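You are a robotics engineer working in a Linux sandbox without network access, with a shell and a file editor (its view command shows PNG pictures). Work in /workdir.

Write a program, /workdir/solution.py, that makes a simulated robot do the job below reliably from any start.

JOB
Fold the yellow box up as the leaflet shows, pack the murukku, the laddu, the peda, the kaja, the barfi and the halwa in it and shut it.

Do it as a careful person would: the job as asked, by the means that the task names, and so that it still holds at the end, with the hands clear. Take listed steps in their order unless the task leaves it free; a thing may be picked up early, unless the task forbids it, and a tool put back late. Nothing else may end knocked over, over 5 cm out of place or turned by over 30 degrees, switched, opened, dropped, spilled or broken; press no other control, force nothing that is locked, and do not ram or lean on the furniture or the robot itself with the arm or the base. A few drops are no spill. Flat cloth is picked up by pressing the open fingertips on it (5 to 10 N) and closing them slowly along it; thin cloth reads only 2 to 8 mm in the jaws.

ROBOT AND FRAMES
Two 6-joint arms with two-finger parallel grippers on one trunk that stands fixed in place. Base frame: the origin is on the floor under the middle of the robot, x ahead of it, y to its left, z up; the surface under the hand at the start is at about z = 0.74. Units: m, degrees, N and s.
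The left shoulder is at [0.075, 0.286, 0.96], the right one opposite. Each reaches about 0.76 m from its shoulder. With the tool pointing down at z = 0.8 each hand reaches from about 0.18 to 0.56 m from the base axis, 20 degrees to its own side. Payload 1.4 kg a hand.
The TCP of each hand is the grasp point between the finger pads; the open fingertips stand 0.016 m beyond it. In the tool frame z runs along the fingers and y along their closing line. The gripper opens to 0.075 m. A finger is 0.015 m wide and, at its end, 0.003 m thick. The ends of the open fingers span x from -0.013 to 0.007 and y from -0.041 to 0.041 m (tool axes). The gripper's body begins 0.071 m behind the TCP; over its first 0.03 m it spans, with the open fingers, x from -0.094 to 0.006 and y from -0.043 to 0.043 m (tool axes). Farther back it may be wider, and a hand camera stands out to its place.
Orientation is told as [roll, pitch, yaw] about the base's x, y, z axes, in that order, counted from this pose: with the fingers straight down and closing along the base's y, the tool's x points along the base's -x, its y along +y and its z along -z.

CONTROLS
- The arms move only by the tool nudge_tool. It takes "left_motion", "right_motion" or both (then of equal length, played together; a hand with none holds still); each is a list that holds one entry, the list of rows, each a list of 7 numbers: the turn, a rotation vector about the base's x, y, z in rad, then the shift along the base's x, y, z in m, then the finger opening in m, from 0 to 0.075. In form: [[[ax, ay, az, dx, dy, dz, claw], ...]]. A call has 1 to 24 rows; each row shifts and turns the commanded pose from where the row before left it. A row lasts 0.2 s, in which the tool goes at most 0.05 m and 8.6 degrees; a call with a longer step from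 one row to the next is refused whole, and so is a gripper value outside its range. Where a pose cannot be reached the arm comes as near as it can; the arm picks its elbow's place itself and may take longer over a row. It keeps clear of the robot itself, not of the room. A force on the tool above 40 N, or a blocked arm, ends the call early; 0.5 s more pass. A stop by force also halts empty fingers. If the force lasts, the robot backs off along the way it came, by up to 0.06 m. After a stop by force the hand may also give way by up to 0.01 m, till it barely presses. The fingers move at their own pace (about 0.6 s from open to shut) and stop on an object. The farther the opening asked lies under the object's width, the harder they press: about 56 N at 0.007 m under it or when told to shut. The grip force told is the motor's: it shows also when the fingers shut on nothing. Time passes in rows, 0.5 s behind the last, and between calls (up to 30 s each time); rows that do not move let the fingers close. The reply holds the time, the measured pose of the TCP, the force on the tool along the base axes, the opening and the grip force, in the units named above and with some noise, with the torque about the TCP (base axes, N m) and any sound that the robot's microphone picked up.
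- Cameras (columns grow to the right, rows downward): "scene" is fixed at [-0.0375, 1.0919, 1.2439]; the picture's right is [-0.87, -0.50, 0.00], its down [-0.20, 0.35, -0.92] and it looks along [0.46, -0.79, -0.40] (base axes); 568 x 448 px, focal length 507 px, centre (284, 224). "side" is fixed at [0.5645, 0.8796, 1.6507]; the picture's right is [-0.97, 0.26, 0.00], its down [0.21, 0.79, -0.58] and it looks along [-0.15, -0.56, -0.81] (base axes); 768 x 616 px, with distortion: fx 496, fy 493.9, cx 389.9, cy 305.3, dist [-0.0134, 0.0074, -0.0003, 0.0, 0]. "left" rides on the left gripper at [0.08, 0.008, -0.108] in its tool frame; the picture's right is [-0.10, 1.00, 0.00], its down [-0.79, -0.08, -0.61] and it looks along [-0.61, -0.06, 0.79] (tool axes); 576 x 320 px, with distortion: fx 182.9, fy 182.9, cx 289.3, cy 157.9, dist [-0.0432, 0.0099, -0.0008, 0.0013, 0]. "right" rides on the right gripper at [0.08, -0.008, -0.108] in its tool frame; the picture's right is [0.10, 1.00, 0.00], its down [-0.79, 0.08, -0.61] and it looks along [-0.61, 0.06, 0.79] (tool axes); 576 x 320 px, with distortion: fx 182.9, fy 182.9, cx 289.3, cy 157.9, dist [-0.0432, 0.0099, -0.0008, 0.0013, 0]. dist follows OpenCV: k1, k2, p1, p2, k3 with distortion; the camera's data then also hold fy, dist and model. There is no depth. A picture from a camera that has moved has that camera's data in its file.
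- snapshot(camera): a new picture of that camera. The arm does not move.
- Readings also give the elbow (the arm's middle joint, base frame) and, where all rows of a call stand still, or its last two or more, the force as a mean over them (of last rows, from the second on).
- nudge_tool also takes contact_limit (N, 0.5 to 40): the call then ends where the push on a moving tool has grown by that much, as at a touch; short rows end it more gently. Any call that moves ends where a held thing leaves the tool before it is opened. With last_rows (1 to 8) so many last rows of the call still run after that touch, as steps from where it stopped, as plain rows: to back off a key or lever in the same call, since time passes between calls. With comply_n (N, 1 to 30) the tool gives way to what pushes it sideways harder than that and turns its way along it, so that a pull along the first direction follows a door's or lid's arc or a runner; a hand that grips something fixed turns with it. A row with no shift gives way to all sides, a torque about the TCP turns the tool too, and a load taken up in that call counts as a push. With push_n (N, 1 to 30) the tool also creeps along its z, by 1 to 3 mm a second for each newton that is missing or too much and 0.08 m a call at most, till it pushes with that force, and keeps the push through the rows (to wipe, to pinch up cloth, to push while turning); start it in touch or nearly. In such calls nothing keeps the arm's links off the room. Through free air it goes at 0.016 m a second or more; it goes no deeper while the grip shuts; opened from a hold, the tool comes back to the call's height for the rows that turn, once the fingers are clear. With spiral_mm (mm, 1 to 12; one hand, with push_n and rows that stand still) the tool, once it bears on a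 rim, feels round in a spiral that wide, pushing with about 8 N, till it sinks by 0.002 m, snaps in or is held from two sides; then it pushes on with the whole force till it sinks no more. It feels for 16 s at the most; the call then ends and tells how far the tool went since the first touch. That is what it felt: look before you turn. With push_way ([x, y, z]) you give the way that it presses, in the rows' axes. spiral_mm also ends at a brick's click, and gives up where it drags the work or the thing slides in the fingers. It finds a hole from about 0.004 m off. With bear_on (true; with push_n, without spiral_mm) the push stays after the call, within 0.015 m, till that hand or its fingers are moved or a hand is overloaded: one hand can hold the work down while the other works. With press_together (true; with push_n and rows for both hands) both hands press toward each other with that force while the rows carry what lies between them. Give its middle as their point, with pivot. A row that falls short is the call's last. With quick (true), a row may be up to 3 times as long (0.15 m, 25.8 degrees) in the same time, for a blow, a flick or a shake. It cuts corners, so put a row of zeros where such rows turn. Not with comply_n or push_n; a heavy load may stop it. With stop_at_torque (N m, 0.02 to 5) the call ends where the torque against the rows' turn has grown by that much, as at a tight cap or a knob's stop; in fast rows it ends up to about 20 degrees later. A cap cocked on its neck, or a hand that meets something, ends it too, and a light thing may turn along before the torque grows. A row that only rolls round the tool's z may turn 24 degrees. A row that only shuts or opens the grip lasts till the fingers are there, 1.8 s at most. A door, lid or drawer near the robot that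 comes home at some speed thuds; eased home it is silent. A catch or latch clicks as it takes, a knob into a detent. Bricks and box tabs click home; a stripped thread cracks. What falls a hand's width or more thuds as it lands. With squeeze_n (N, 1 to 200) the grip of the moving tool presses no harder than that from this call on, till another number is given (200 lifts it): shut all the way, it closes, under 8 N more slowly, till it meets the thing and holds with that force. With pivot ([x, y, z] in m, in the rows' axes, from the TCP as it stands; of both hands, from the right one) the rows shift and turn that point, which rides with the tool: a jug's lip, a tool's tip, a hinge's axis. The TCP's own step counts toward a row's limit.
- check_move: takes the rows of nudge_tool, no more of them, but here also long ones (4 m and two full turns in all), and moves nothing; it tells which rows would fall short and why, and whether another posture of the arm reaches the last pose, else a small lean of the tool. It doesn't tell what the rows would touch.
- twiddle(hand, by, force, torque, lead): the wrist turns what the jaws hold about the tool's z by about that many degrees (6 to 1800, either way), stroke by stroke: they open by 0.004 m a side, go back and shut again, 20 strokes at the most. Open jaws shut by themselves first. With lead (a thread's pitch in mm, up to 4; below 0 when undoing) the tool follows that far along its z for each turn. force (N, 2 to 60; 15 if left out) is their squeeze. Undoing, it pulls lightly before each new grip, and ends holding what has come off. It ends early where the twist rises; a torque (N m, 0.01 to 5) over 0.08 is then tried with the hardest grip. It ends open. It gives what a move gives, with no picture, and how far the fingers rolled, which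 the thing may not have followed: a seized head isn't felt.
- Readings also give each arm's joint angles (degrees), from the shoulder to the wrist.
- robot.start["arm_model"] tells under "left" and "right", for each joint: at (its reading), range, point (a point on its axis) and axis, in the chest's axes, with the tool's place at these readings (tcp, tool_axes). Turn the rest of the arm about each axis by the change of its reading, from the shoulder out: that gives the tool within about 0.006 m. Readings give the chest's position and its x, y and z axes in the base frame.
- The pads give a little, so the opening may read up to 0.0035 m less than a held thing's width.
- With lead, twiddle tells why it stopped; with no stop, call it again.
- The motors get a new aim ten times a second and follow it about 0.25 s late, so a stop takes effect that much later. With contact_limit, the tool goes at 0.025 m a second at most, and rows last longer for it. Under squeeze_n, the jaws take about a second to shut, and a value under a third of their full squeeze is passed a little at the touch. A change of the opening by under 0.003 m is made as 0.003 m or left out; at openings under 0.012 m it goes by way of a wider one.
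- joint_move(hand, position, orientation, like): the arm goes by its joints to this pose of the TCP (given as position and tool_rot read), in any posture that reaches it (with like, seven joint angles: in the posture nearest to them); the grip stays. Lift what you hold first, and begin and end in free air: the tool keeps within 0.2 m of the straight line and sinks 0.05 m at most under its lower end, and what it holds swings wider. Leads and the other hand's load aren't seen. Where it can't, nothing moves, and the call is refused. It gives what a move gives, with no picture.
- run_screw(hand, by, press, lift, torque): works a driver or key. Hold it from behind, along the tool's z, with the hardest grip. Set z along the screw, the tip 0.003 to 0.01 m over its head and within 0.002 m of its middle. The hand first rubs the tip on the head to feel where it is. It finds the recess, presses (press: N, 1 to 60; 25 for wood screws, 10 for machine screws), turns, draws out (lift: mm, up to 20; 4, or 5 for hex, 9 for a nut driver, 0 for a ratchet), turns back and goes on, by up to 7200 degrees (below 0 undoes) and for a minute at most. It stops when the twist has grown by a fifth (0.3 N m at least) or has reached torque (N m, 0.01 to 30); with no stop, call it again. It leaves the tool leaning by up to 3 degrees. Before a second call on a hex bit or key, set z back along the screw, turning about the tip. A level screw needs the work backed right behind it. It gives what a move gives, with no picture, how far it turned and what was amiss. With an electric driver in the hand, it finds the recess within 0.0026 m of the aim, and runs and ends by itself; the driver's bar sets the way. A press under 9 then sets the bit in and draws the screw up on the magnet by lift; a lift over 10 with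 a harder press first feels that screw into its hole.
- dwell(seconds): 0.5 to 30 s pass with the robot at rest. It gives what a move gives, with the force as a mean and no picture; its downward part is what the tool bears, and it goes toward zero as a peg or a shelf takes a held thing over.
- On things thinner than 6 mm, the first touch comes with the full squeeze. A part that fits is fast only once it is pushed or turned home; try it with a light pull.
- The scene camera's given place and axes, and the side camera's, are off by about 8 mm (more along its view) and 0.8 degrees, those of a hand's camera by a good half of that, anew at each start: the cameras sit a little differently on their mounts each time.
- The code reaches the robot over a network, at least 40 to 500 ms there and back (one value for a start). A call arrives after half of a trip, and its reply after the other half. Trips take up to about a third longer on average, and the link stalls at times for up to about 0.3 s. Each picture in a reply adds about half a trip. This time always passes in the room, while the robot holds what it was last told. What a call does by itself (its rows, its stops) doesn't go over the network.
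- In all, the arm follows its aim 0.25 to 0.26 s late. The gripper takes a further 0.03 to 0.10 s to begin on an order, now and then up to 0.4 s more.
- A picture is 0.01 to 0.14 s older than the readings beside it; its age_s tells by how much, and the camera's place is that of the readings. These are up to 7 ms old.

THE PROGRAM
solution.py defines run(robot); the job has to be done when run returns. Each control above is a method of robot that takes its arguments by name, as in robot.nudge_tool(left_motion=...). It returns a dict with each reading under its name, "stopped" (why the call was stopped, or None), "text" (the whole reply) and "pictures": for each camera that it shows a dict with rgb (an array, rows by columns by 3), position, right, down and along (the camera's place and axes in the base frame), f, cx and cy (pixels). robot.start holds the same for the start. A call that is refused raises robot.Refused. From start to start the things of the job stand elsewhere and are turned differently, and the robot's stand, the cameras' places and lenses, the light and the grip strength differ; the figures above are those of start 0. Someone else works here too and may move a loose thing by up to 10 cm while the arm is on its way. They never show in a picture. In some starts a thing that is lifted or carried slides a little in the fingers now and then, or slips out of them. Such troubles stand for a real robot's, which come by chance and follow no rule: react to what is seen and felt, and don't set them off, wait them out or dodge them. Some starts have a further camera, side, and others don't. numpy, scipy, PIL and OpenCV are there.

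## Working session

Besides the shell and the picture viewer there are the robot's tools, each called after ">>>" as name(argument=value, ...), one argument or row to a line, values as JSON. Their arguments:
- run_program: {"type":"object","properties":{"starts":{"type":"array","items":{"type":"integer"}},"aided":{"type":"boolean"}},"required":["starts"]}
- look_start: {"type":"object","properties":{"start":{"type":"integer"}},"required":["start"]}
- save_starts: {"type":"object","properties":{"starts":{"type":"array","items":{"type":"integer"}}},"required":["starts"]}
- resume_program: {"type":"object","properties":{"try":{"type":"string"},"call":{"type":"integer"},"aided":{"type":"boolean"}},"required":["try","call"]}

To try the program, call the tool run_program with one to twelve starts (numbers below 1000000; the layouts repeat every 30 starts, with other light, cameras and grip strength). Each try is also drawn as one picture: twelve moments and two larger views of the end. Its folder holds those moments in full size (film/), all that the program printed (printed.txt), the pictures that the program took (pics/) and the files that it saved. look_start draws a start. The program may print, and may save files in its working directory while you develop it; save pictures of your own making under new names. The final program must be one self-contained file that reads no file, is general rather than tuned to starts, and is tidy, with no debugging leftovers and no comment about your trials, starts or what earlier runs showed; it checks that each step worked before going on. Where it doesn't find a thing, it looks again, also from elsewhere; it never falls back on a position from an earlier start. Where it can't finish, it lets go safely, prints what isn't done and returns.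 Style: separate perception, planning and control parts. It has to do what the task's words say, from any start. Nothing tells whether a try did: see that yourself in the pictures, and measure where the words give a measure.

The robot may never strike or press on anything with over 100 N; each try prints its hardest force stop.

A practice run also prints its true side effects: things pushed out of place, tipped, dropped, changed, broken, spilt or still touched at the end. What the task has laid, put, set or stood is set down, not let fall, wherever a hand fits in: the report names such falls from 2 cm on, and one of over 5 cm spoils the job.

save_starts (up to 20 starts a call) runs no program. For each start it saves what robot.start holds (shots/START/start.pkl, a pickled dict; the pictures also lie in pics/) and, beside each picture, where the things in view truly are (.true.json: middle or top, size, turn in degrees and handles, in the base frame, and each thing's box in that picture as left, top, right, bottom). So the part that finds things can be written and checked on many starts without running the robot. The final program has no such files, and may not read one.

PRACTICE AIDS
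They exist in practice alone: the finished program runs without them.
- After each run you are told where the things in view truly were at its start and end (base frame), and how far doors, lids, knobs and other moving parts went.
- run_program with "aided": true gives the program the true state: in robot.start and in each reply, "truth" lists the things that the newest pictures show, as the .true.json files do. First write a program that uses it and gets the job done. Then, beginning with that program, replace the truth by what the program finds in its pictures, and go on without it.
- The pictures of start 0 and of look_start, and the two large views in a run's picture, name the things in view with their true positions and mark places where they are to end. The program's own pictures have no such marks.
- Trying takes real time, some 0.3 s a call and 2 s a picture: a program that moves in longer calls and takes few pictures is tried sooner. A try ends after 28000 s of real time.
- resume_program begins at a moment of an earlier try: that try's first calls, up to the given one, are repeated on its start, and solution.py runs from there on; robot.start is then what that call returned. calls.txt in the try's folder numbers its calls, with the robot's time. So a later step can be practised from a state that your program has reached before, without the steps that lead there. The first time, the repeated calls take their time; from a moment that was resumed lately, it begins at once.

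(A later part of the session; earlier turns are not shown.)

```bash
cd /workdir && cat src/c_steps.py
```

```text
# A push on a flap: the poses, the way of the push, the force that goes with it besides, and the openings.
Stroke = collections.namedtuple("Stroke", "poses ways forces grips")

FRONT = ("front wall", "wall top", "inner wall")
HOLD = 14.0                 # N with which one hand holds the floor down
# Keys of the front wall's way over the ears; see front_stroke.
OVER = [(90, 78, 13, 0, 0, 2, 0.06), (90, 90, 30, 0, 0, 2, 0.046), (90, 90, 57, 0, 0, 2, 0.033)]
BITE = np.r_[0.064, 0.064, 0.026, np.zeros(7), 0.026, 0.026]                # the openings along the path of a bite
# The tuck flap's way in: the angles of lid and flap, mm from the flap's hinge, the share of the lean, N ahead and N down.
TUCK = np.array([(48, 49, 25, 1.0, 0.0, 0.0), (58, 54, 25, 1.0, 0.0, 0.0), (67, 64, 25, 1.0, 0.0, 1.0), (68, 90, 25, 1.0, 2.5, 1.0),
                 (69, 116, 25, 1.0, 4.5, 1.0), (73, 116, 25, 1.0, 4.0, 4.0), (77, 112, 23, 0.95, 3.0, 5.0),
                 (81, 104, 12, 0.35, 1.5, 5.5), (87, 45, 2, 0.0, 0.0, 6.0), (90, 0, 5, -0.1, 0.0, 7.0)])
SLOTS = np.array([(u, v) for u in (-0.028, 0.042) for v in (-0.054, 0.0, 0.054)])   # places for sweets in the box


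def sprung(angle):
    """The angle to which a hinge springs back from a fold."""
    return 0.6 * (angle - 12.0)


def side_stroke(box, name, axes, first, last):
    """Shut fingers press against a side's free edge and take it from one angle to another."""
    angles = np.arange(first, last + 0.5)
    flap, depth = box.frame(name, angles), min(0.0515 * np.sin(np.radians(first)), 0.015)
    points = apply(flap, [0.0515, side_of(name) * 0.03, -CARD / 2]) - depth * np.where(angles[:, None] < 90, Z, flap[:, :3, 0])
    inward = np.interp(angles, (10, 25, 50, 80, 100), (11.0, 9.0, 4.0, 2.0, 0.5) if depth > 0.003 else [16.0] * 5)
    ways = flap[:, :3, 2] * np.minimum(1.0, (angles - first) / (12 + 0.6 * first))[:, None]
    poses = placed(axes, points + 0.004 * box.frame(name, 0.0)[:3, 0] + bulge(axes, -Z) * Z)
    return Stroke(poses, ways, -inward[:, None] * flap[:, :3, 0], 0.0 * angles)


def ear_stroke(box, name, axes, last):
    """Shut fingers sweep an ear round, low down at first."""
    angles = np.r_[np.arange(box.angles[name] - 16.0, last - 2.0, 4.0), last]
    flap = box.frame(name, angles)
    ways, heights = flap[:, :3, 2], np.interp(angles, (5, 100), (0.009, 0.026)) * np.sign(flap[0, 2, 1])
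    points = (flap @ shift(np.interp(angles, (40, 90), (0.053, 0.044)), heights, -CARD / 2))[:, :3, 3]
    poses = placed(axes, points - np.maximum(bulge(axes, ways), bulge(axes, ways, 0.022)) * ways * [1, 1, 0])
    return Stroke(poses, ways, 0.0 * ways, 0.0 * angles)


def front_stroke(box, axes, keys, depth):
    """The far finger takes the inner wall's free edge along.

    Each key holds the angles of the front wall, the wall top and the inner wall, the force along the card,
    the shares of the push that go across the card and straight down, and the opening.
    """
    totals = np.array(keys)[:, :3].sum(1)
    angles = np.arange(totals[0], totals[-1] + 0.5)
    *folds, inward, normal, down, grips = (np.interp(angles, totals, column) for column in zip(*keys))
    flap = box.folded(dict(zip(FRONT, folds))).frame("inner wall")
    across = (inverse(box.pose) @ axes)[..., 1, 3:]
    points = (apply(flap, [0.05, 0.0, -CARD / 2]) + 0.003 * (np.abs(across) > 0.036) * flap[:, :3, 0] + across * box.pose[:3, 1]
              - depth * np.where(angles[:, None] < 90, Z, flap[:, :3, 0])
              - (grips / 2 + np.interp(angles, (170, 190), (0.004, 0.0)))[:, None] * box.pose[:3, 0])
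    return Stroke(placed(axes, points + bulge(axes, -Z) * Z), normal[:, None] * flap[:, :3, 2] - down[:, None] * Z,
                  -inward[:, None] * flap[:, :3, 0], grips)


def front_keys(box):
    """The keys of the front wall's whole way from where it stands."""
    wall, top, inner = (box.angles[name] for name in FRONT)
    if top > 25.0:
        keys = [(wall, top, inner, 0, 0, 0, 0.062), (max(wall, 88), top + 12, inner + 6, 0, 1.5, 0, 0.06)]
    else:
        keys = [(wall, top, inner, 7, 0, 0, 0), (wall + 20, top + 7, inner + 7, 4, 1, 0, 0)]
    later = [(85, 8, 7, 1, 1, 0, 0), (91, 14, 13, 1, 1.5, 0, 0), (91, 50, 13, 1, 2, 0, 0.04)] * (top <= 25.0) + OVER
    return keys + [key for key in later if sum(key[:3]) > sum(keys[1][:3]) + 5.0]


def lid_course(box, totals):
    """How the back wall and the lid share these angles when they are first lifted."""
    lid = np.interp(totals, (30.0, 101.0, 140.0), (7.0, 10.0, 49.0))
    return box.folded({"back wall": totals - lid, "lid": lid})


def lid_stroke(box, axes, side, totals):
    """Shut fingers that reach under a wing take the lid through these angles."""
    lid = lid_course(box, totals).frame("lid")
    poses = placed(axes, apply(lid, [0.085, 0.135 * side, -0.008]) + 0.033 * axes[..., :3, 2])
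    return Stroke(poses, lid[:, :3, 2], np.zeros((len(totals), 3)), 0.0 * totals)


def bites(box, name, spots, slants, last):
    """Paths on which wide jaws take a flap of the lid askew, shut on it, twist it and let it go, and their costs."""
    first, rest = box.angles[name], sprung(last)
    paths, costs, pinches = [], [], pinch_poses([(0.016, t) for t in spots], 180.0 + slants)
    for skew in (25.0, 35.0, 45.0, 55.0):
        angles = np.r_[[first + skew] * 3, np.linspace(first + skew, last, 5), (last + rest) / 2, [rest] * 3]
        depth = 0.043 * (np.cos(np.radians(skew)) - 1.0)
        aside = (0.043 * np.sin(np.radians(skew)) + (0.016 + depth) * np.tan(np.radians(skew))) / 2
        offsets = shift(np.r_[[depth] * 3, np.zeros(9)], 0.0, np.r_[[-aside] * 3, np.zeros(9)])
        paths.append(box.frame(name, angles) @ offsets @ pinches[:, None] @ shift(z=np.r_[-0.05, np.zeros(10), -0.045]))
        costs.append((skew / 70.0) ** 2 + 0.5 * (1.0 + pinches[:, 0, 2]))
    return np.concatenate(paths), np.concatenate(costs)


def wing_stroke(box, side, first, last):
    """Shut fingers press a wing in and go down with the lid, their lean changing from the first to the last.

    Gives the stroke and the box as it goes.
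    """
    wing, inward = ("left" if side > 0 else "right") + " wing", -side * box.pose[:3, 1]
    totals = np.linspace(box.angles["back wall"] + box.angles["lid"], 160.0, 16)[[0, 0, 0, *range(16)]]
    shares = [(totals[0], box.angles["lid"])] + [key for key in ((95.0, 33.0), (131.0, 41.0), (181.0, 90.0)) if key[0] > totals[0] + 10.0]
    lid = np.interp(totals, *zip(*shares))
    course = box.folded({"back wall": totals - lid, "lid": lid, "left wing": 100.0, "right wing": 100.0})
    drive = (-np.outer(np.interp(totals, (57.0, 95.0, 131.0), (0.0, 1.2, 1.4)), Z)
             - np.outer(np.interp(totals, (57.0, 85.0, 131.0), (0.0, 0.35, 0.1)), box.pose[:3, 0]))
    share = np.r_[0.0, 0.0, 0.5, np.ones(16)]
    axes = box.pose @ leaning(first + (last - first) * np.interp(totals, (57.0, 130.0), (0.0, 1.0)),
                              -side * np.interp(totals, (50.0, 85.0, 130.0), (8.0, 17.0, 22.0)))
    flap = course.frame(wing, box.angles[wing] * (1.0 - share) + 100.0 * share)
    points = (apply(flap, [0.043, -side * 0.105, -CARD / 2]) - np.r_[0.022, [0.004] * 18][:, None] * inward
              - 0.019 * np.where(share[:, None] > 0.0, flap[:, :3, 0], course.frame("lid")[:, :3, 2]))
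    return Stroke(placed(axes, points), share[:, None] * inward, drive, 0.0 * share), course


def tuck_stroke(box, ahead, left, yaw, across):
    """The near finger pushes the tuck flap in; then the hand turns upright, so that the far one pushes the lid down."""
    lid, tuck, reach, lean, push, press = TUCK.T
    flap = box.folded({"back wall": 90.0, "lid": lid, "tuck flap": tuck}).frame("tuck flap")
    axes = box.pose @ leaning(ahead * lean, left, yaw)
    points = (flap @ shift(reach / 1000, across, -CARD / 2))[..., :3, 3] - 0.018 * np.sign(yaw)[..., None] * axes[..., :3, 1]
    return Stroke(placed(axes, points), None, np.outer(push, box.pose[:3, 0]) - np.outer(press, Z), np.full(len(lid), 0.036))


def sweet_blocks(sweets, without=()):
    return [Block(pose, np.multiply(SWEETS[name], [-0.45, -0.45, 0.0]), np.multiply(SWEETS[name], [0.45, 0.45, 1.0]))
            for name, pose in sweets.items() if name not in without]


def free_spots(packed):
    """The places in the box that the packed sweets leave free, moved aside where one of them lies in the way."""
    taken = np.reshape([pose[:2, 3] for pose in packed.values()], (-1, 2))
    spots = np.delete(SLOTS, linear_sum_assignment(cdist(taken, SLOTS))[1], 0)
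    for _ in range(30):
        apart = spots[:, None] - np.r_[spots, taken]
        spots = spots + 0.4 * (unit(apart) * np.maximum(0.052 - norm(apart), 0.0)[..., None]).sum(1)
        spots = np.clip(spots, (-0.04, -0.06), (0.046, 0.06))
    return np.c_[spots, np.full(len(spots), CARD)]


def transfers(hand, name, pose, spots, blocks):
    """Options to take a sweet to one of the spots, with the number of the spot for each."""
    length, width, height = SWEETS[name]
    radial, *onward = (bearing(*(point[:2] - hand.arm.points[0, :2])) for point in [pose[:3, 3], *spots])
    own = bearing(*pose[:2, 0])
    heading, ahead, left = grid(radial + np.arange(-60, 61, 20) if name in ROUND else own + np.arange(0, 360, 90),
                                (0, 12, 22, 30, 37, 44, 51), (-30, -20, -10, 0, 10, 20, 30))
    axes = turn(Z, heading) @ leaning(ahead, left)
    depths = np.minimum((height / 2 - 0.003 - bulge(axes, -Z) - (width / 2 + 0.004) * np.abs(axes[:, 2, 1:2])) / -axes[:, 2, 2:3], 0.01)
    grasps = placed(axes, apply(pose, [0.0, 0.0, height / 2]) + depths * axes[:, :3, 2])
    costs = ahead / 150 + np.abs(left) / 15 + 1.5 * (name == "kaja") * (np.abs(wrap(heading - own, 180.0)) > 45.0)
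    takes = Options(hand, shift(z=np.array([0.08, 0.03, 0.0])) @ grasps[:, None], costs, blocks, min(length + 0.026, WIDE), keep=24)
    take, spot, spin = (column.astype(int) for column in grid(range(24), range(len(spots)), range(-60, 61, 20)))
    take, spot, spin = (column[take < len(takes.scores)] for column in (take, spot, spin))
    moves = shift(*spots[spot].T) @ turn(Z, np.array(onward)[spot] - radial + spin) @ shift(*-pose[:3, 3])
    puts = Options(hand, moves[:, None] @ takes.paths[take], np.abs(spin) / 400 - takes.scores[take], blocks, length + 0.01, keep=len(take))
    puts.paths = np.concatenate([takes.paths[take[puts.numbers]], puts.paths], 1)
    return puts, spot[puts.numbers]


def correction(name, planned, found):
    """The small move from a sweet's planned pose to where a close look has found it."""
    if found is not None:
        spin = 0.0 if name in ROUND else wrap(turn_between(planned, found[1])[2], 90.0 if name == "barfi" else 180.0)
        if norm((found[1] - planned)[:3, 3]) < 0.012 and abs(spin) < 25.0:
            return placed(turn(Z, spin / 2) @ planned, found[1][:3, 3]) @ inverse(planned)
    raise Failure(f"the {name} is not where it was")


def first_plan(poses, planning):
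    """The first of these poses of the box for which a plan is found, and that plan."""
    for pose in poses:
        with contextlib.suppress(Failure):
            return pose, planning(pose)
    raise Failure("the hands have no room, wherever the box lies")


class Planner:
    """Chooses the hands and their paths for each step. A plan holds the working hand first, then the helping one."""

    def __init__(self, hands):
        self.hands = hands
        self.pairs = [hands, hands[::-1]]
        self.fixed, self.tray, self.tray_edge = [], [], None

    def furnish(self, tray=None, leaflet=None):
        """Take note of where the tray and the leaflet are."""
        if tray is not None:
            self.tray = [Block(tray, TRAY * [-0.5, -0.5, 0.0], TRAY * [0.5, 0.5, 1.0]), Block(tray, [-0.115, -0.07, 0.0], [0.115, 0.075, 0.04])]
            self.tray_edge = apply(tray, TRAY * [[-0.5, 0.5, 0.0], [0.5, 0.5, 0.0]])[:, 1].max()
        if leaflet is not None:
            self.fixed = [Block(np.eye(4), [leaflet[0] - 0.01, leaflet[1] - 0.005, 0.7], [1.0, 1.2, 1.02])]

    def blocks(self, box=None, without=()):
        return self.fixed + self.tray + (panel_blocks(box, without) if box else [])

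    def places(self, box, x, reluctance):
        """Poses for the box about this far ahead and just clear of the tray, best first. Its own pose is among them."""
        def gaps(poses):
            balls = np.pad(box.at(poses).edges(slice(None, None, 3))[0], ((0, 0), (0, 0), (0, 1)))
            beside = np.where(balls[..., 2] < TABLE_Z + 0.045, balls[..., 1] - self.tray_edge, 1.0)
            return np.min([beside] + [block.gaps(balls) for block in self.fixed], (0, 2))

        ys, rated = np.arange(0.0, 0.4, 0.004), []
        for ahead, yaw in itertools.product((0.0, -0.015, 0.015, -0.03, 0.03), (0.0, -10.0, 10.0)):
            poses = shift(x + ahead, ys, TABLE_Z) @ turn(Z, yaw)
            rated += list(poses[gaps(poses) > 0.022][:13:6])
        rated += [box.pose] * bool(gaps(box.pose[None])[0] > 0.0)
        return sorted(rated, key=lambda pose: abs(pose[0, 3] - x) / 0.015 + abs(pose[1, 3]) / 0.03 + abs(bearing(*pose[:2, 0])) / 7.0
                      - reluctance * (pose is box.pose))[:24]

    def views(self, box, targets, wish):
        """Poses from which the cameras see their targets. The wish gives the left hand's lean, yaw and distance."""
        ahead, left, yaw, distance = grid(*(value + step * np.arange(-2, 3) for value, step in zip(wish, (10, 10, 20))),
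                                          wish[3] * np.array([1.0, 1.2, 1.4]))
        costs = ((ahead - wish[0]) ** 2 + (left - wish[1]) ** 2 + (yaw - wish[2]) ** 2 / 4) / 600 + 2.0 * distance / wish[3]
        options = []
        for hand, target in zip(self.hands, targets):
            sight = hand.arm.eye[:3, 3] + np.outer(distance, unit([-0.36, 0.0, 1.0]))
            poses = shift(*target) @ leaning(ahead, hand.side * left, hand.side * yaw) @ shift(*-sight.T)
            options.append(Options(hand, np.stack([poses, shift(z=-0.03) @ poses], 1), costs, self.blocks(box)))
        return {hand: path[0] for hand, path in best_pair([options, options[::-1]], "look").items()}

    def slide(self, box, target):
        """Both hands stand on the flat card and slide it."""
        options = []
        for hand in self.hands:
            spots = [(u, 0.05) for u in (-0.06, -0.02, 0.02, 0.06)]
            if box.angles[hand.name + " side"] < 3.0:
                spots = [(-0.12, 0.075), (-0.04, 0.12), (0.02, 0.12)]
            poses, costs = press_poses(box.pose, np.array(spots) * [1, hand.side])
            costs += 3.0 * np.abs(apply(inverse(box.pose), poses[:, :3, 3])[:, 0] - 0.02)
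            free = Options(hand, poses[:, None], costs, self.blocks(box), keep=500)
            paths = np.concatenate([free.paths, target @ inverse(box.pose) @ free.paths], 1)
            options.append(Options(hand, paths, 1.0 - free.scores, self.blocks()))
        return best_pair([options, options[::-1]], "slide the box")

    def carry(self, box, target):
        """Both hands come in from the sides, take the box between them and go out again at the target."""
        options, move = [], target @ inverse(box.pose)
        ahead, left, yaw = grid((0, 12, 24, 34, 42), (8, 16, 24), (-60, -30, 0, 30, 60))
        for hand in self.hands:
            inward = -hand.side * box.pose[:3, 1]
            axes = box.pose @ leaning(ahead, -hand.side * left, yaw)
            touch = placed(axes, apply(box.pose, [0.0, hand.side * 0.098, 0.036]) - bulge(axes, inward) * inward)
            aside = shift(*(-0.022 * inward)) @ touch
            options.append(Options(hand, np.stack([aside, touch, move @ touch, move @ aside], 1), 1.0 + axes[:, 2, 2], self.blocks()))
        return best_pair([options], "move the box")

    def with_hold(self, box, stroke, costs, force, touched, spots, task):
        """One hand makes one of the stroke's paths while the other holds the floor down on one of the spots."""
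        holds, awkward = press_poses(box.pose, spots)
        return best_pair([(Options(worker, stroke.poses, costs, self.blocks(box, touched), stroke.grips, force),
                           Options(helper, holds[:, None], awkward, self.blocks(box), force=-HOLD * Z)) for worker, helper in self.pairs], task)

    def raise_side(self, box, name):
        side, ahead = side_of(name), np.arange(0.0, 31.0, 5.0)
        stroke = side_stroke(box, name, (box.pose @ leaning(ahead, -2.0 * side))[:, None], 0.0, 140.0)
        stroke.poses[:, 0, :3, 3] += 0.008 * side * box.pose[:3, 1]
        force = 6.0 * stroke.ways + stroke.forces * np.linspace(1.0, 0.0, len(stroke.ways))[:, None] ** 2
        return self.with_hold(box, stroke, ahead / 60, force, (name,), [(u, -side * 0.025) for u in (-0.06, -0.03, 0.0)], "raise the " + name)

    def fold_ear(self, box, name, last):
        """The finger has to lean outward: a push near the ear's top would tip the side in and jam the ear."""
        side = side_of(name)
        ahead, left, yaw = grid((0, 12, 24, 34), (6, 12, 18, 24, 30), range(-150, 151, 25))
        axes = (box.pose @ leaning(ahead, -side * left, yaw))[:, None]
        ways = box.frame(name, np.arange(2.0, 40.0, 4.0))[:, :3, 2] * [1, 1, 0]
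        overhangs = (bulge(axes, ways, 0.04) - bulge(axes, ways))[..., 0].max(1) > -0.001
        costs = np.where(overhangs & (box.angles[name] < 40.0), np.inf, 3.0 * (1.0 + axes[:, 0, 2, 2]))
        stroke = ear_stroke(box, name, axes, last)
        spots = [(u, -side * v) for u in (-0.06, -0.02, 0.02, 0.06) for v in (0.02, 0.05)]
        return self.with_hold(box, stroke, costs, 2.0 * stroke.ways, (name, Box.PARENT[name]), spots, "fold the " + name)

    def tip_over(self, box):
        """One hand takes the box by a front ear and tips it over the front wall's hinge."""
        hinge, options = box.frame("front wall", 0.0), []
        moves = hinge @ turn(Y, np.linspace(0.0, 50.0, 11)) @ inverse(hinge)
        pinches = np.concatenate([box.frame(hand.name + " front ear") @ pinch_poses(
            [(r, -hand.side * 0.017) for r in (0.03, 0.044)], hand.side * 90 + np.arange(-45, 46, 15)) for hand in self.hands])
        for hand in self.hands:
            free = Options(hand, pinches[:, None] @ shift(z=np.array([0.0, -0.06])), np.zeros(len(pinches)), self.blocks(box), 0.034)
            costs = 0.5 * (3.0 + free.paths[:, 0, 2, 2]) - free.scores
            options.append(Options(hand, moves @ free.paths[:, :1], costs, self.blocks(), force=-6.0 * Z))
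        return best_one(options, "tip the box")

    def roll_front(self, box):
        left, yaw, across = grid((-8, -4, 0, 4, 8), (-90, 90), (-0.054, -0.024, 0.0, 0.024, 0.054))
        axes = (box.pose @ shift(y=across) @ leaning(2.0, left, yaw))[:, None]
        stroke = front_stroke(box, axes, [(0, 0, 0, 0, 0, 0, 0), (91, 14, 13, 1, 2, 0, 0)] + OVER, 0.0)
        stroke.poses[:, 0, :3, 3] -= 0.012 * box.pose[:3, 0]
        stroke.poses[:, 200:, 2, 3] += 0.012
        spots = [(u, v) for u in (-0.02, 0.02) for v in (-0.065, -0.045, -0.025, 0.025, 0.045, 0.065)]
        return self.with_hold(box, stroke, np.abs(left) / 12 + np.abs(across), 3.5 * stroke.ways + stroke.forces,
                              FRONT + ("left front ear", "right front ear"), spots, "roll the front wall")

    def lift_lid(self, box, target):
        """One hand draws the box to the target by its front wall and tilts it; the other reaches under a wing."""
        moved, choices = box.at(target), []
        ahead, left, yaw = grid((0, 8, 16, 24, 32), (45, 55, 65, 75), (-20, 0, 20))
        totals = np.r_[23.0, np.linspace(23.0, 130.0, 9)]
        held = lid_course(box.at(np.array([box.pose, target, tilted(target, 17.0)])), np.array([7.0, 130.0, 7.0]))
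        pinches = box.frame("front wall", 90.0) @ shift(z=0.0034) @ pinch_poses(
            [(0.027, t) for t in np.linspace(-0.072, 0.072, 9)], 180.0 + np.arange(-50, 51, 10))
        for worker, helper in self.pairs:
            axes = target @ leaning(0.0, -worker.side * left) @ turn(-Y, ahead) @ turn(Z, yaw)
            stroke = lid_stroke(moved, axes[:, None], worker.side, totals)
            stroke.poses[:, 0] = stroke.poses[:, 0] @ shift(z=-0.06)
            blocks = self.blocks(lid_course(moved, np.maximum(totals, 31.0)), (worker.name + " wing", "lid"))
            choices.append((Options(worker, stroke.poses, (ahead + 75 - left) / 70, blocks, 0.0, 2.0 * stroke.ways),
                            Options(helper, held.pose @ inverse(box.pose) @ pinches[:, None], 0.5 * (1.0 + pinches[:, 2, 2]),
                                    self.blocks(held, FRONT + ("left front ear", "right front ear")), 0.04)))
        return best_pair(choices, "lift the lid")

    def crease_wings(self, box):
        """Both wings are bitten at once, so that neither hand turns the box."""
        options = []
        for hand in self.hands:
            name = hand.name + " wing"
            paths, costs = bites(box, name, -hand.side * np.array([0.08, 0.1, 0.12]), -hand.side * np.arange(-40, 51, 10), 108.0)
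            options.append(Options(hand, paths, costs, self.blocks(box, (name, "lid")), BITE))
        return best_pair([options], "crease the wings")

    def crease_tuck(self, box):
        """One hand bites the tuck flap while the other holds the front wall."""
        paths, costs = bites(box, "tuck flap", (-0.04, 0.0, 0.04), np.arange(-60, 61, 15), 122.0)
        pinches = box.frame("front wall", 90.0) @ shift(z=0.0034) @ pinch_poses(
            [(0.027, t) for t in np.linspace(-0.072, 0.072, 9)], 180.0 + np.arange(-50, 51, 10))
        return best_pair([(Options(worker, paths, costs, self.blocks(box, ("tuck flap", "lid")), BITE),
                           Options(helper, pinches[:, None] @ shift(z=np.array([-0.05, 0.0])), 0.5 * (1.0 + pinches[:, 2, 2]),
                                   self.blocks(box, FRONT + ("left front ear", "right front ear")), 0.04))
                          for worker, helper in self.pairs], "crease the tuck flap")

    def pack(self, box, loose, packed):
        """Share the free spots out among the loose sweets and give the plan for the first of them."""
        waiting, sweets = [name for name in SWEETS if name in loose], loose | {name: box.pose @ pose for name, pose in packed.items()}
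        spots = apply(box.pose, free_spots(packed))
        scores, plans = np.full((len(waiting), len(spots)), -100.0), {}
        for (k, name), hand in itertools.product(enumerate(waiting), self.hands):
            options, numbers = transfers(hand, name, sweets[name], spots, self.fixed + panel_blocks(box) + sweet_blocks(sweets, waiting[:k + 1]))
            for spot, best in zip(*np.unique(numbers, return_index=True)):
                if options.scores[best] > scores[k, spot]:
                    scores[k, spot], plans[k, spot] = options.scores[best], {hand: options.paths[best]}
        spot = linear_sum_assignment(scores, maximize=True)[1][0]
        note('pack', waiting[0], spot, scores[linear_sum_assignment(scores, maximize=True)])  # DEV
        if (0, spot) not in plans:
            raise Failure("no hand has room to pack the " + waiting[0])
        return plans[0, spot]

    def lower_lid(self, box):
        first, last = grid((12, 20, 28, 36), (4, 12, 20))
        options = []
        for hand in self.hands:
            stroke, course = wing_stroke(box, hand.side, first[:, None], last[:, None])
            blocks = self.blocks(course, (hand.name + " wing", hand.name + " side", "lid"))
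            options.append(Options(hand, stroke.poses, 1.0 + stroke.poses[:, :, 2, 2].mean(1), blocks, 0.0, stroke.forces + 6.0 * stroke.ways))
        return best_pair([options], "lower the lid")

    def tuck_in(self, box):
        """One hand stands behind the box as a stop while the other tucks the flap in."""
        ahead, left, yaw, across = (column[:, None] for column in grid((25, 32), (-12, 0, 12), (-90, 90), (-0.04, 0.0, 0.04)))
        stroke = tuck_stroke(box, ahead, left, yaw, across)
        costs = (np.abs(left) / 60 + 3.0 * np.abs(across) + (32 - ahead) / 70)[:, 0]
        back = box.pose[:3, 0]
        axes = box.pose @ leaning(*grid((0, 8, 16), (-25, -12, 0, 12, 25), (-60, -30, 0, 30, 60)))
        stops = placed(axes, apply(box.pose, [0.089, 0.0, 0.03]) + np.maximum(bulge(axes, -back), bulge(axes, -back, 0.024)) * back)
        stops = np.stack([shift(*(0.012 * back)) @ stops, stops], 1)
        return best_pair([(Options(worker, stroke.poses, costs, self.blocks(), stroke.grips, stroke.forces),
                           Options(helper, stops, 1.0 + axes[:, 2, 2], self.blocks())) for worker, helper in self.pairs], "tuck the flap in")
```

```bash
cd /workdir && cat dev/devtools.py tools/exp.sh tools/lg.sh; ls old/phys old/dev tools
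```

```text
import pickle, sys, time, os, traceback
np.set_printoptions(precision=1, suppress=True, linewidth=220, legacy='1.25')
KEY = {n: ''.join(w[0] for w in n.split()) for n in Box.PANELS}
def fmt(v, d=0): return ','.join(f'{x:.{d}f}'.replace('-0', '0') if abs(x) < .5 and d == 0 else f'{x:.{d}f}' for x in v)
def xyw(P): return np.array([P[0, 3] * 1000, P[1, 3] * 1000, bearing(*P[:2, 0])])
class Spy:
    """wraps the robot: remembers truth, logs"""
    def __init__(s, robot):
        s.r = robot; s.start = robot.start; s.Refused = robot.Refused; s.T = {}; s.now = {}; s.n = 0; s.note(robot.start); s.out = open('log.txt', 'w'); s.last = robot.start; s.shown = {}; s.t0 = time.time()
    def note(s, r, keep=False):
        if 'truth' in r: s.now = (s.now if keep else {}) | {t['name'].replace('yellow box ', '').replace('lid wing', 'wing').replace('lid flap', 'tuck flap'): t for t in r['truth']}; s.T.update(s.now)
    def say(s, *a): print(*a, file=s.out, flush=True)
    def __getattr__(s, name):
        def call(**kw):
            r = getattr(s.r, name)(**kw); s.n += 1; s.note(r, name == 'snapshot')
            if 't' in r: s.last = r
            return r
        return call
    def pose(s):
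        b = s.now.get('yellow box')
        if b: return shift(*b['centre'][:2], TABLE_Z) @ turn(Z, b['yaw'] + 90.0)
        f, k = s.now.get('left side'), s.now.get('right side')
        if f and k: f, k = np.array(f['pivot']), np.array(k['pivot']); return shift(*(f + k)[:2] / 2, TABLE_Z) @ turn(Z, bearing(*(f - k)[:2]) - 90)
    def angles(s):
        b = s.now.get('yellow box'); items = {}
        if b: items['box'] = f"{b['centre'][0]*1000:.0f},{b['centre'][1]*1000:.0f},{b['yaw']+90:.0f}" + (f" t{b['tilt']}" if b['tilt'] else '')
        for n, t in sorted(s.now.items()):
            if 'now' in t: items[n] = f"{KEY.get(n, n)}={round(t['now'])}"
        out = [v for k, v in items.items() if s.shown.get(k, v[:v.find('=')] + '=0') != v]; s.shown.update(items)
        return '| ' + ' '.join(out)
class DevRig(Rig):
    tag = ''; job = None
    def play(s, rest=1, squeeze=FIRM):
        moving = [h for h in s.hands if h.rows]; tag = s.tag or sys._getframe(1).f_code.co_name; s.tag = ''
        try: heard = Rig.play(s, rest, squeeze)
        except Failure as e: s.robot.say(f'#{s.robot.n} STOP {tag}', str(e)[:200], s.robot.angles()); raise
        I = inverse(s.job.frame); txt = ''
        for h in moving:
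            a, b = I @ h.goal(), I @ h.pose()
            txt += f" {h.name[0]} {fmt(a[:3,3]*1000)} e {fmt((b-a)[:3,3]*1000)} F {fmt(I[:3,:3]@h.force)}" + (f" g{h.opening*1000:.0f}" if h.opening > .001 else '')
        s.robot.say(f"#{s.robot.n} {tag}{txt}", s.robot.angles(), heard)
        return heard
    def view(s, hand, reply=None):
        reply = reply or s.robot.snapshot(camera=hand.name); v = Rig.view(s, hand, reply); p = dict(reply['pictures'][hand.name]); p['rgb'] = cv2.imencode('.png', p['rgb'])[1]
        v.raw = (p, copy.copy(hand.arm), hand.way, hand.opening, s.other(hand).postures().true); return v
class DevJob(Job):
    gauge = frame = np.eye(4); trust = False
    def dump(s, kind, views, *more):
        pickle.dump(([v.raw for v in views], s.rig.robot.now, s.truth(), s.gauge, *more), open(f'{kind}{s.rig.robot.n:04d}.pkl', 'wb'))
    def truth(s):
        P = s.rig.robot.pose(); now = s.rig.robot.now
        return (None if P is None else s.gauge @ P), {n: now[n]['now'] for n in Box.PANELS if n in now and 'now' in now[n]}
    def take_views(s, targets, wish):
        s.seen = Job.take_views(s, targets, wish); return s.seen
    def survey(s):
        Job.survey(s); spy = s.rig.robot; s.frame = s.box.pose
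        if 'yellow box' in spy.T:
            spy.now = dict(spy.T); s.gauge = s.box.pose @ inverse(spy.pose()); t = spy.T.get('pink tray')
            spy.say('LOOK box', fmt(xyw(s.box.pose)), 'gauge', fmt(xyw(s.box.pose) - xyw(spy.pose()), 1), 'tray', fmt(xyw(s.tray)), t and fmt((s.tray[:2, 3] - apply(s.gauge, t['centre'])[:2]) * 1000))
        s.save()
    def judge(s, views, found):
        spy = s.rig.robot; P, A = s.truth(); s.dump('look', views, (s.box.pose, s.box.angles), s.doubts); wide, due, shown = find_box.log
        txt = f"#{spy.n} LOOK {'wide ' * wide}{shown.sum():.0f}/{due.sum():.0f}"
        if found:
            e = np.zeros(3) if P is None else xyw(inverse(P) @ found.pose); doubted = [n for d in s.doubts for n in d]
            txt += f" {fmt(xyw(found.pose))} e {fmt(e)} " + ' '.join(f"{KEY[n]}={a:.0f}" + (f"({a - A[n]:+.0f})" if n in A else '') for n, a in found.angles.items() if n in doubted or abs(a - A.get(n, a)) > 4 and n not in FRONT[1:])
            if not s.trust and (norm(e[:2]) > 6 or abs(e[2]) > 3 or any(abs(found.angles[n] - A[n]) > (14 if n in FRONT[1:] or 'wing' in n or 'tuck' in n else 8) for n in A)):
                txt += ' WRONG'; found = Box(found.pose if P is None else P, found.angles | A)
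            s.frame = found.pose
        elif not s.trust and P is not None: txt += ' NONE'; found = Box(P, s.box.angles | A); s.frame = P
        spy.say(txt); return found
    def judge_glance(s, views):
        P, A = s.truth(); s.dump('glance', views, (s.box.pose, s.box.angles))
        s.rig.robot.say(f"#{s.rig.robot.n} {'glance' if s.wary else 'ALARM'}", fmt(box_has_moved.log), '' if P is None else 'true ' + fmt(xyw(inverse(P) @ s.box.pose)))
    def judge_sweets(s, found):
        T = s.rig.robot.now; txt = ''
        if len(found) != 1: s.dump('sweets', s.seen, s.tray, s.sweets())
        for n, (d, p) in found.items():
            txt += f" {n[:3]} {d:.1f}"
            if n in T: txt += f" e {fmt((p[:2, 3] - apply(s.gauge, T[n]['centre'])[:2]) * 1000)}" + ('' if n in ROUND else f",{wrap(bearing(*p[:2, 0]) - T[n]['yaw'], 90 if n == 'barfi' else 180):.0f}")
        s.rig.robot.say(f"#{s.rig.robot.n} SWEETS" + txt)
    def look(s):
        Job.look(s); s.save()
    def attempt(s, act):
        def wrapped():
            try: act()
            except Failure as e: s.rig.robot.say(f'#{s.rig.robot.n} FAIL', str(e)[:120]); raise
        return Job.attempt(s, wrapped)
    def save(s):
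        hands = [{k: v for k, v in h.__dict__.items() if k != 'arm'} | {'arm': h.arm.__dict__} for h in s.rig.hands]
        job = {k: v for k, v in s.__dict__.items() if k not in ('rig', 'planner', 'box', 'seen')}
        pickle.dump((s.rig.robot.n, hands, job, (s.box.pose, s.box.angles), [b.__dict__ for b in s.planner.fixed], s.rig.robot.T), open(f'state{s.rig.robot.n}.pkl', 'wb'))
import copyreg
copyreg.pickle(Arm, lambda a: (dict, (a.__dict__,)))
Arm.__copy__ = lambda a: dict(a.__dict__)
def blank(cls, d): o = cls.__new__(cls); o.__dict__.update(d); return o
def setup(robot, state=None, cls=DevJob):
    global note
    spy = Spy(robot); note = lambda *a: a[0] != 'look' and spy.say('PLAN', *a)
    if not state: rig = DevRig(spy); job = cls(rig)
    else:
        spy.n, hands, fields, box, fixed, T = pickle.load(open('/workdir/runs/' + state, 'rb')); spy.T = T | spy.T
        rig = blank(DevRig, {'robot': spy, 'hands': [blank(Hand, h | {'arm': blank(Arm, h['arm'])}) for h in hands]})
        job = cls(rig); job.__dict__.update(fields); job.box = Box(*box); job.planner.furnish(job.tray); job.planner.fixed = [blank(Block, b) for b in fixed]
    rig.job = job; return job, rig
def whole(robot, state=None, trust=False, upto=99, cls=DevJob, most=1500):
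    job, rig = setup(robot, state, cls); job.trust = trust; spy = rig.robot
    for task, act, goal in ([('find', job.survey, None)] * (not state) + job.steps()[:upto]):
        try: job.achieve(act, goal); spy.say(f"#{spy.n} DONE {task} t={spy.last['t']:.0f} real={time.time() - spy.t0:.0f} cpu={time.process_time():.0f}")
        except Failure as e: spy.say('GAVE UP', task, e); print('GAVE UP', task, e); rig.retreat(); break
        except Exception: spy.say('CRASH', traceback.format_exc()[-700:]); print('CRASH', task); return job
        if spy.n > most: break
    with contextlib.suppress(Failure): rig.bring({h: h.parked() for h in rig.hands}, job.planner.blocks(job.box))
    return job
#!/bin/bash
# exp.sh < body : builds a dev solution.py
cd /workdir; cat > dev/exp.py; cat src/[a-e]_*.py dev/devtools.py dev/exp.py > solution.py; python3 -c "exec(compile(open('solution.py').read(),'solution.py','exec'))"
#!/bin/bash
# lg.sh START [from] [to] [width] : newest log of a start without idle lines (R=049 picks a run)
cd /workdir; d=$(ls -d runs/${R}*_start$1 | tail -1)
awk -v a=${2:-0} -v b=${3:-9999} '/^#/{n=substr($1,2)+0} n>=a&&n<=b' $d/log.txt | grep -v -E "^#[0-9]+ (bring|let_go) .*\| *$" | sed 's/ | *$//; s/-0,/0,/g' | cut -c1-${4:-150}
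old/dev:
devtools.py
exp_10.py
exp_11.py
exp_12.py
exp_13.py
exp_14.py
exp_15.py
exp_16.py
exp_17.py
exp_18.py
exp_19.py
exp_2.py
exp_20.py
exp_21.py
exp_22.py
exp_23.py
exp_24.py
exp_25.py
exp_26.py
exp_3.py
exp_4.py
exp_5.py
exp_6.py
exp_7.py
exp_8.py
exp_9.py
exp_cal.py
exp_probe.py
steps.py

old/phys:
a_base.py
c_plan.py
d_control.py
devtools.py
e_job.py
steps.py

tools:
body.py
dry.py
exp.sh
feas.py
lg.sh
log.sh
mont.py
re.sh
rect.py
src.py
stiff.py
summ.py
```

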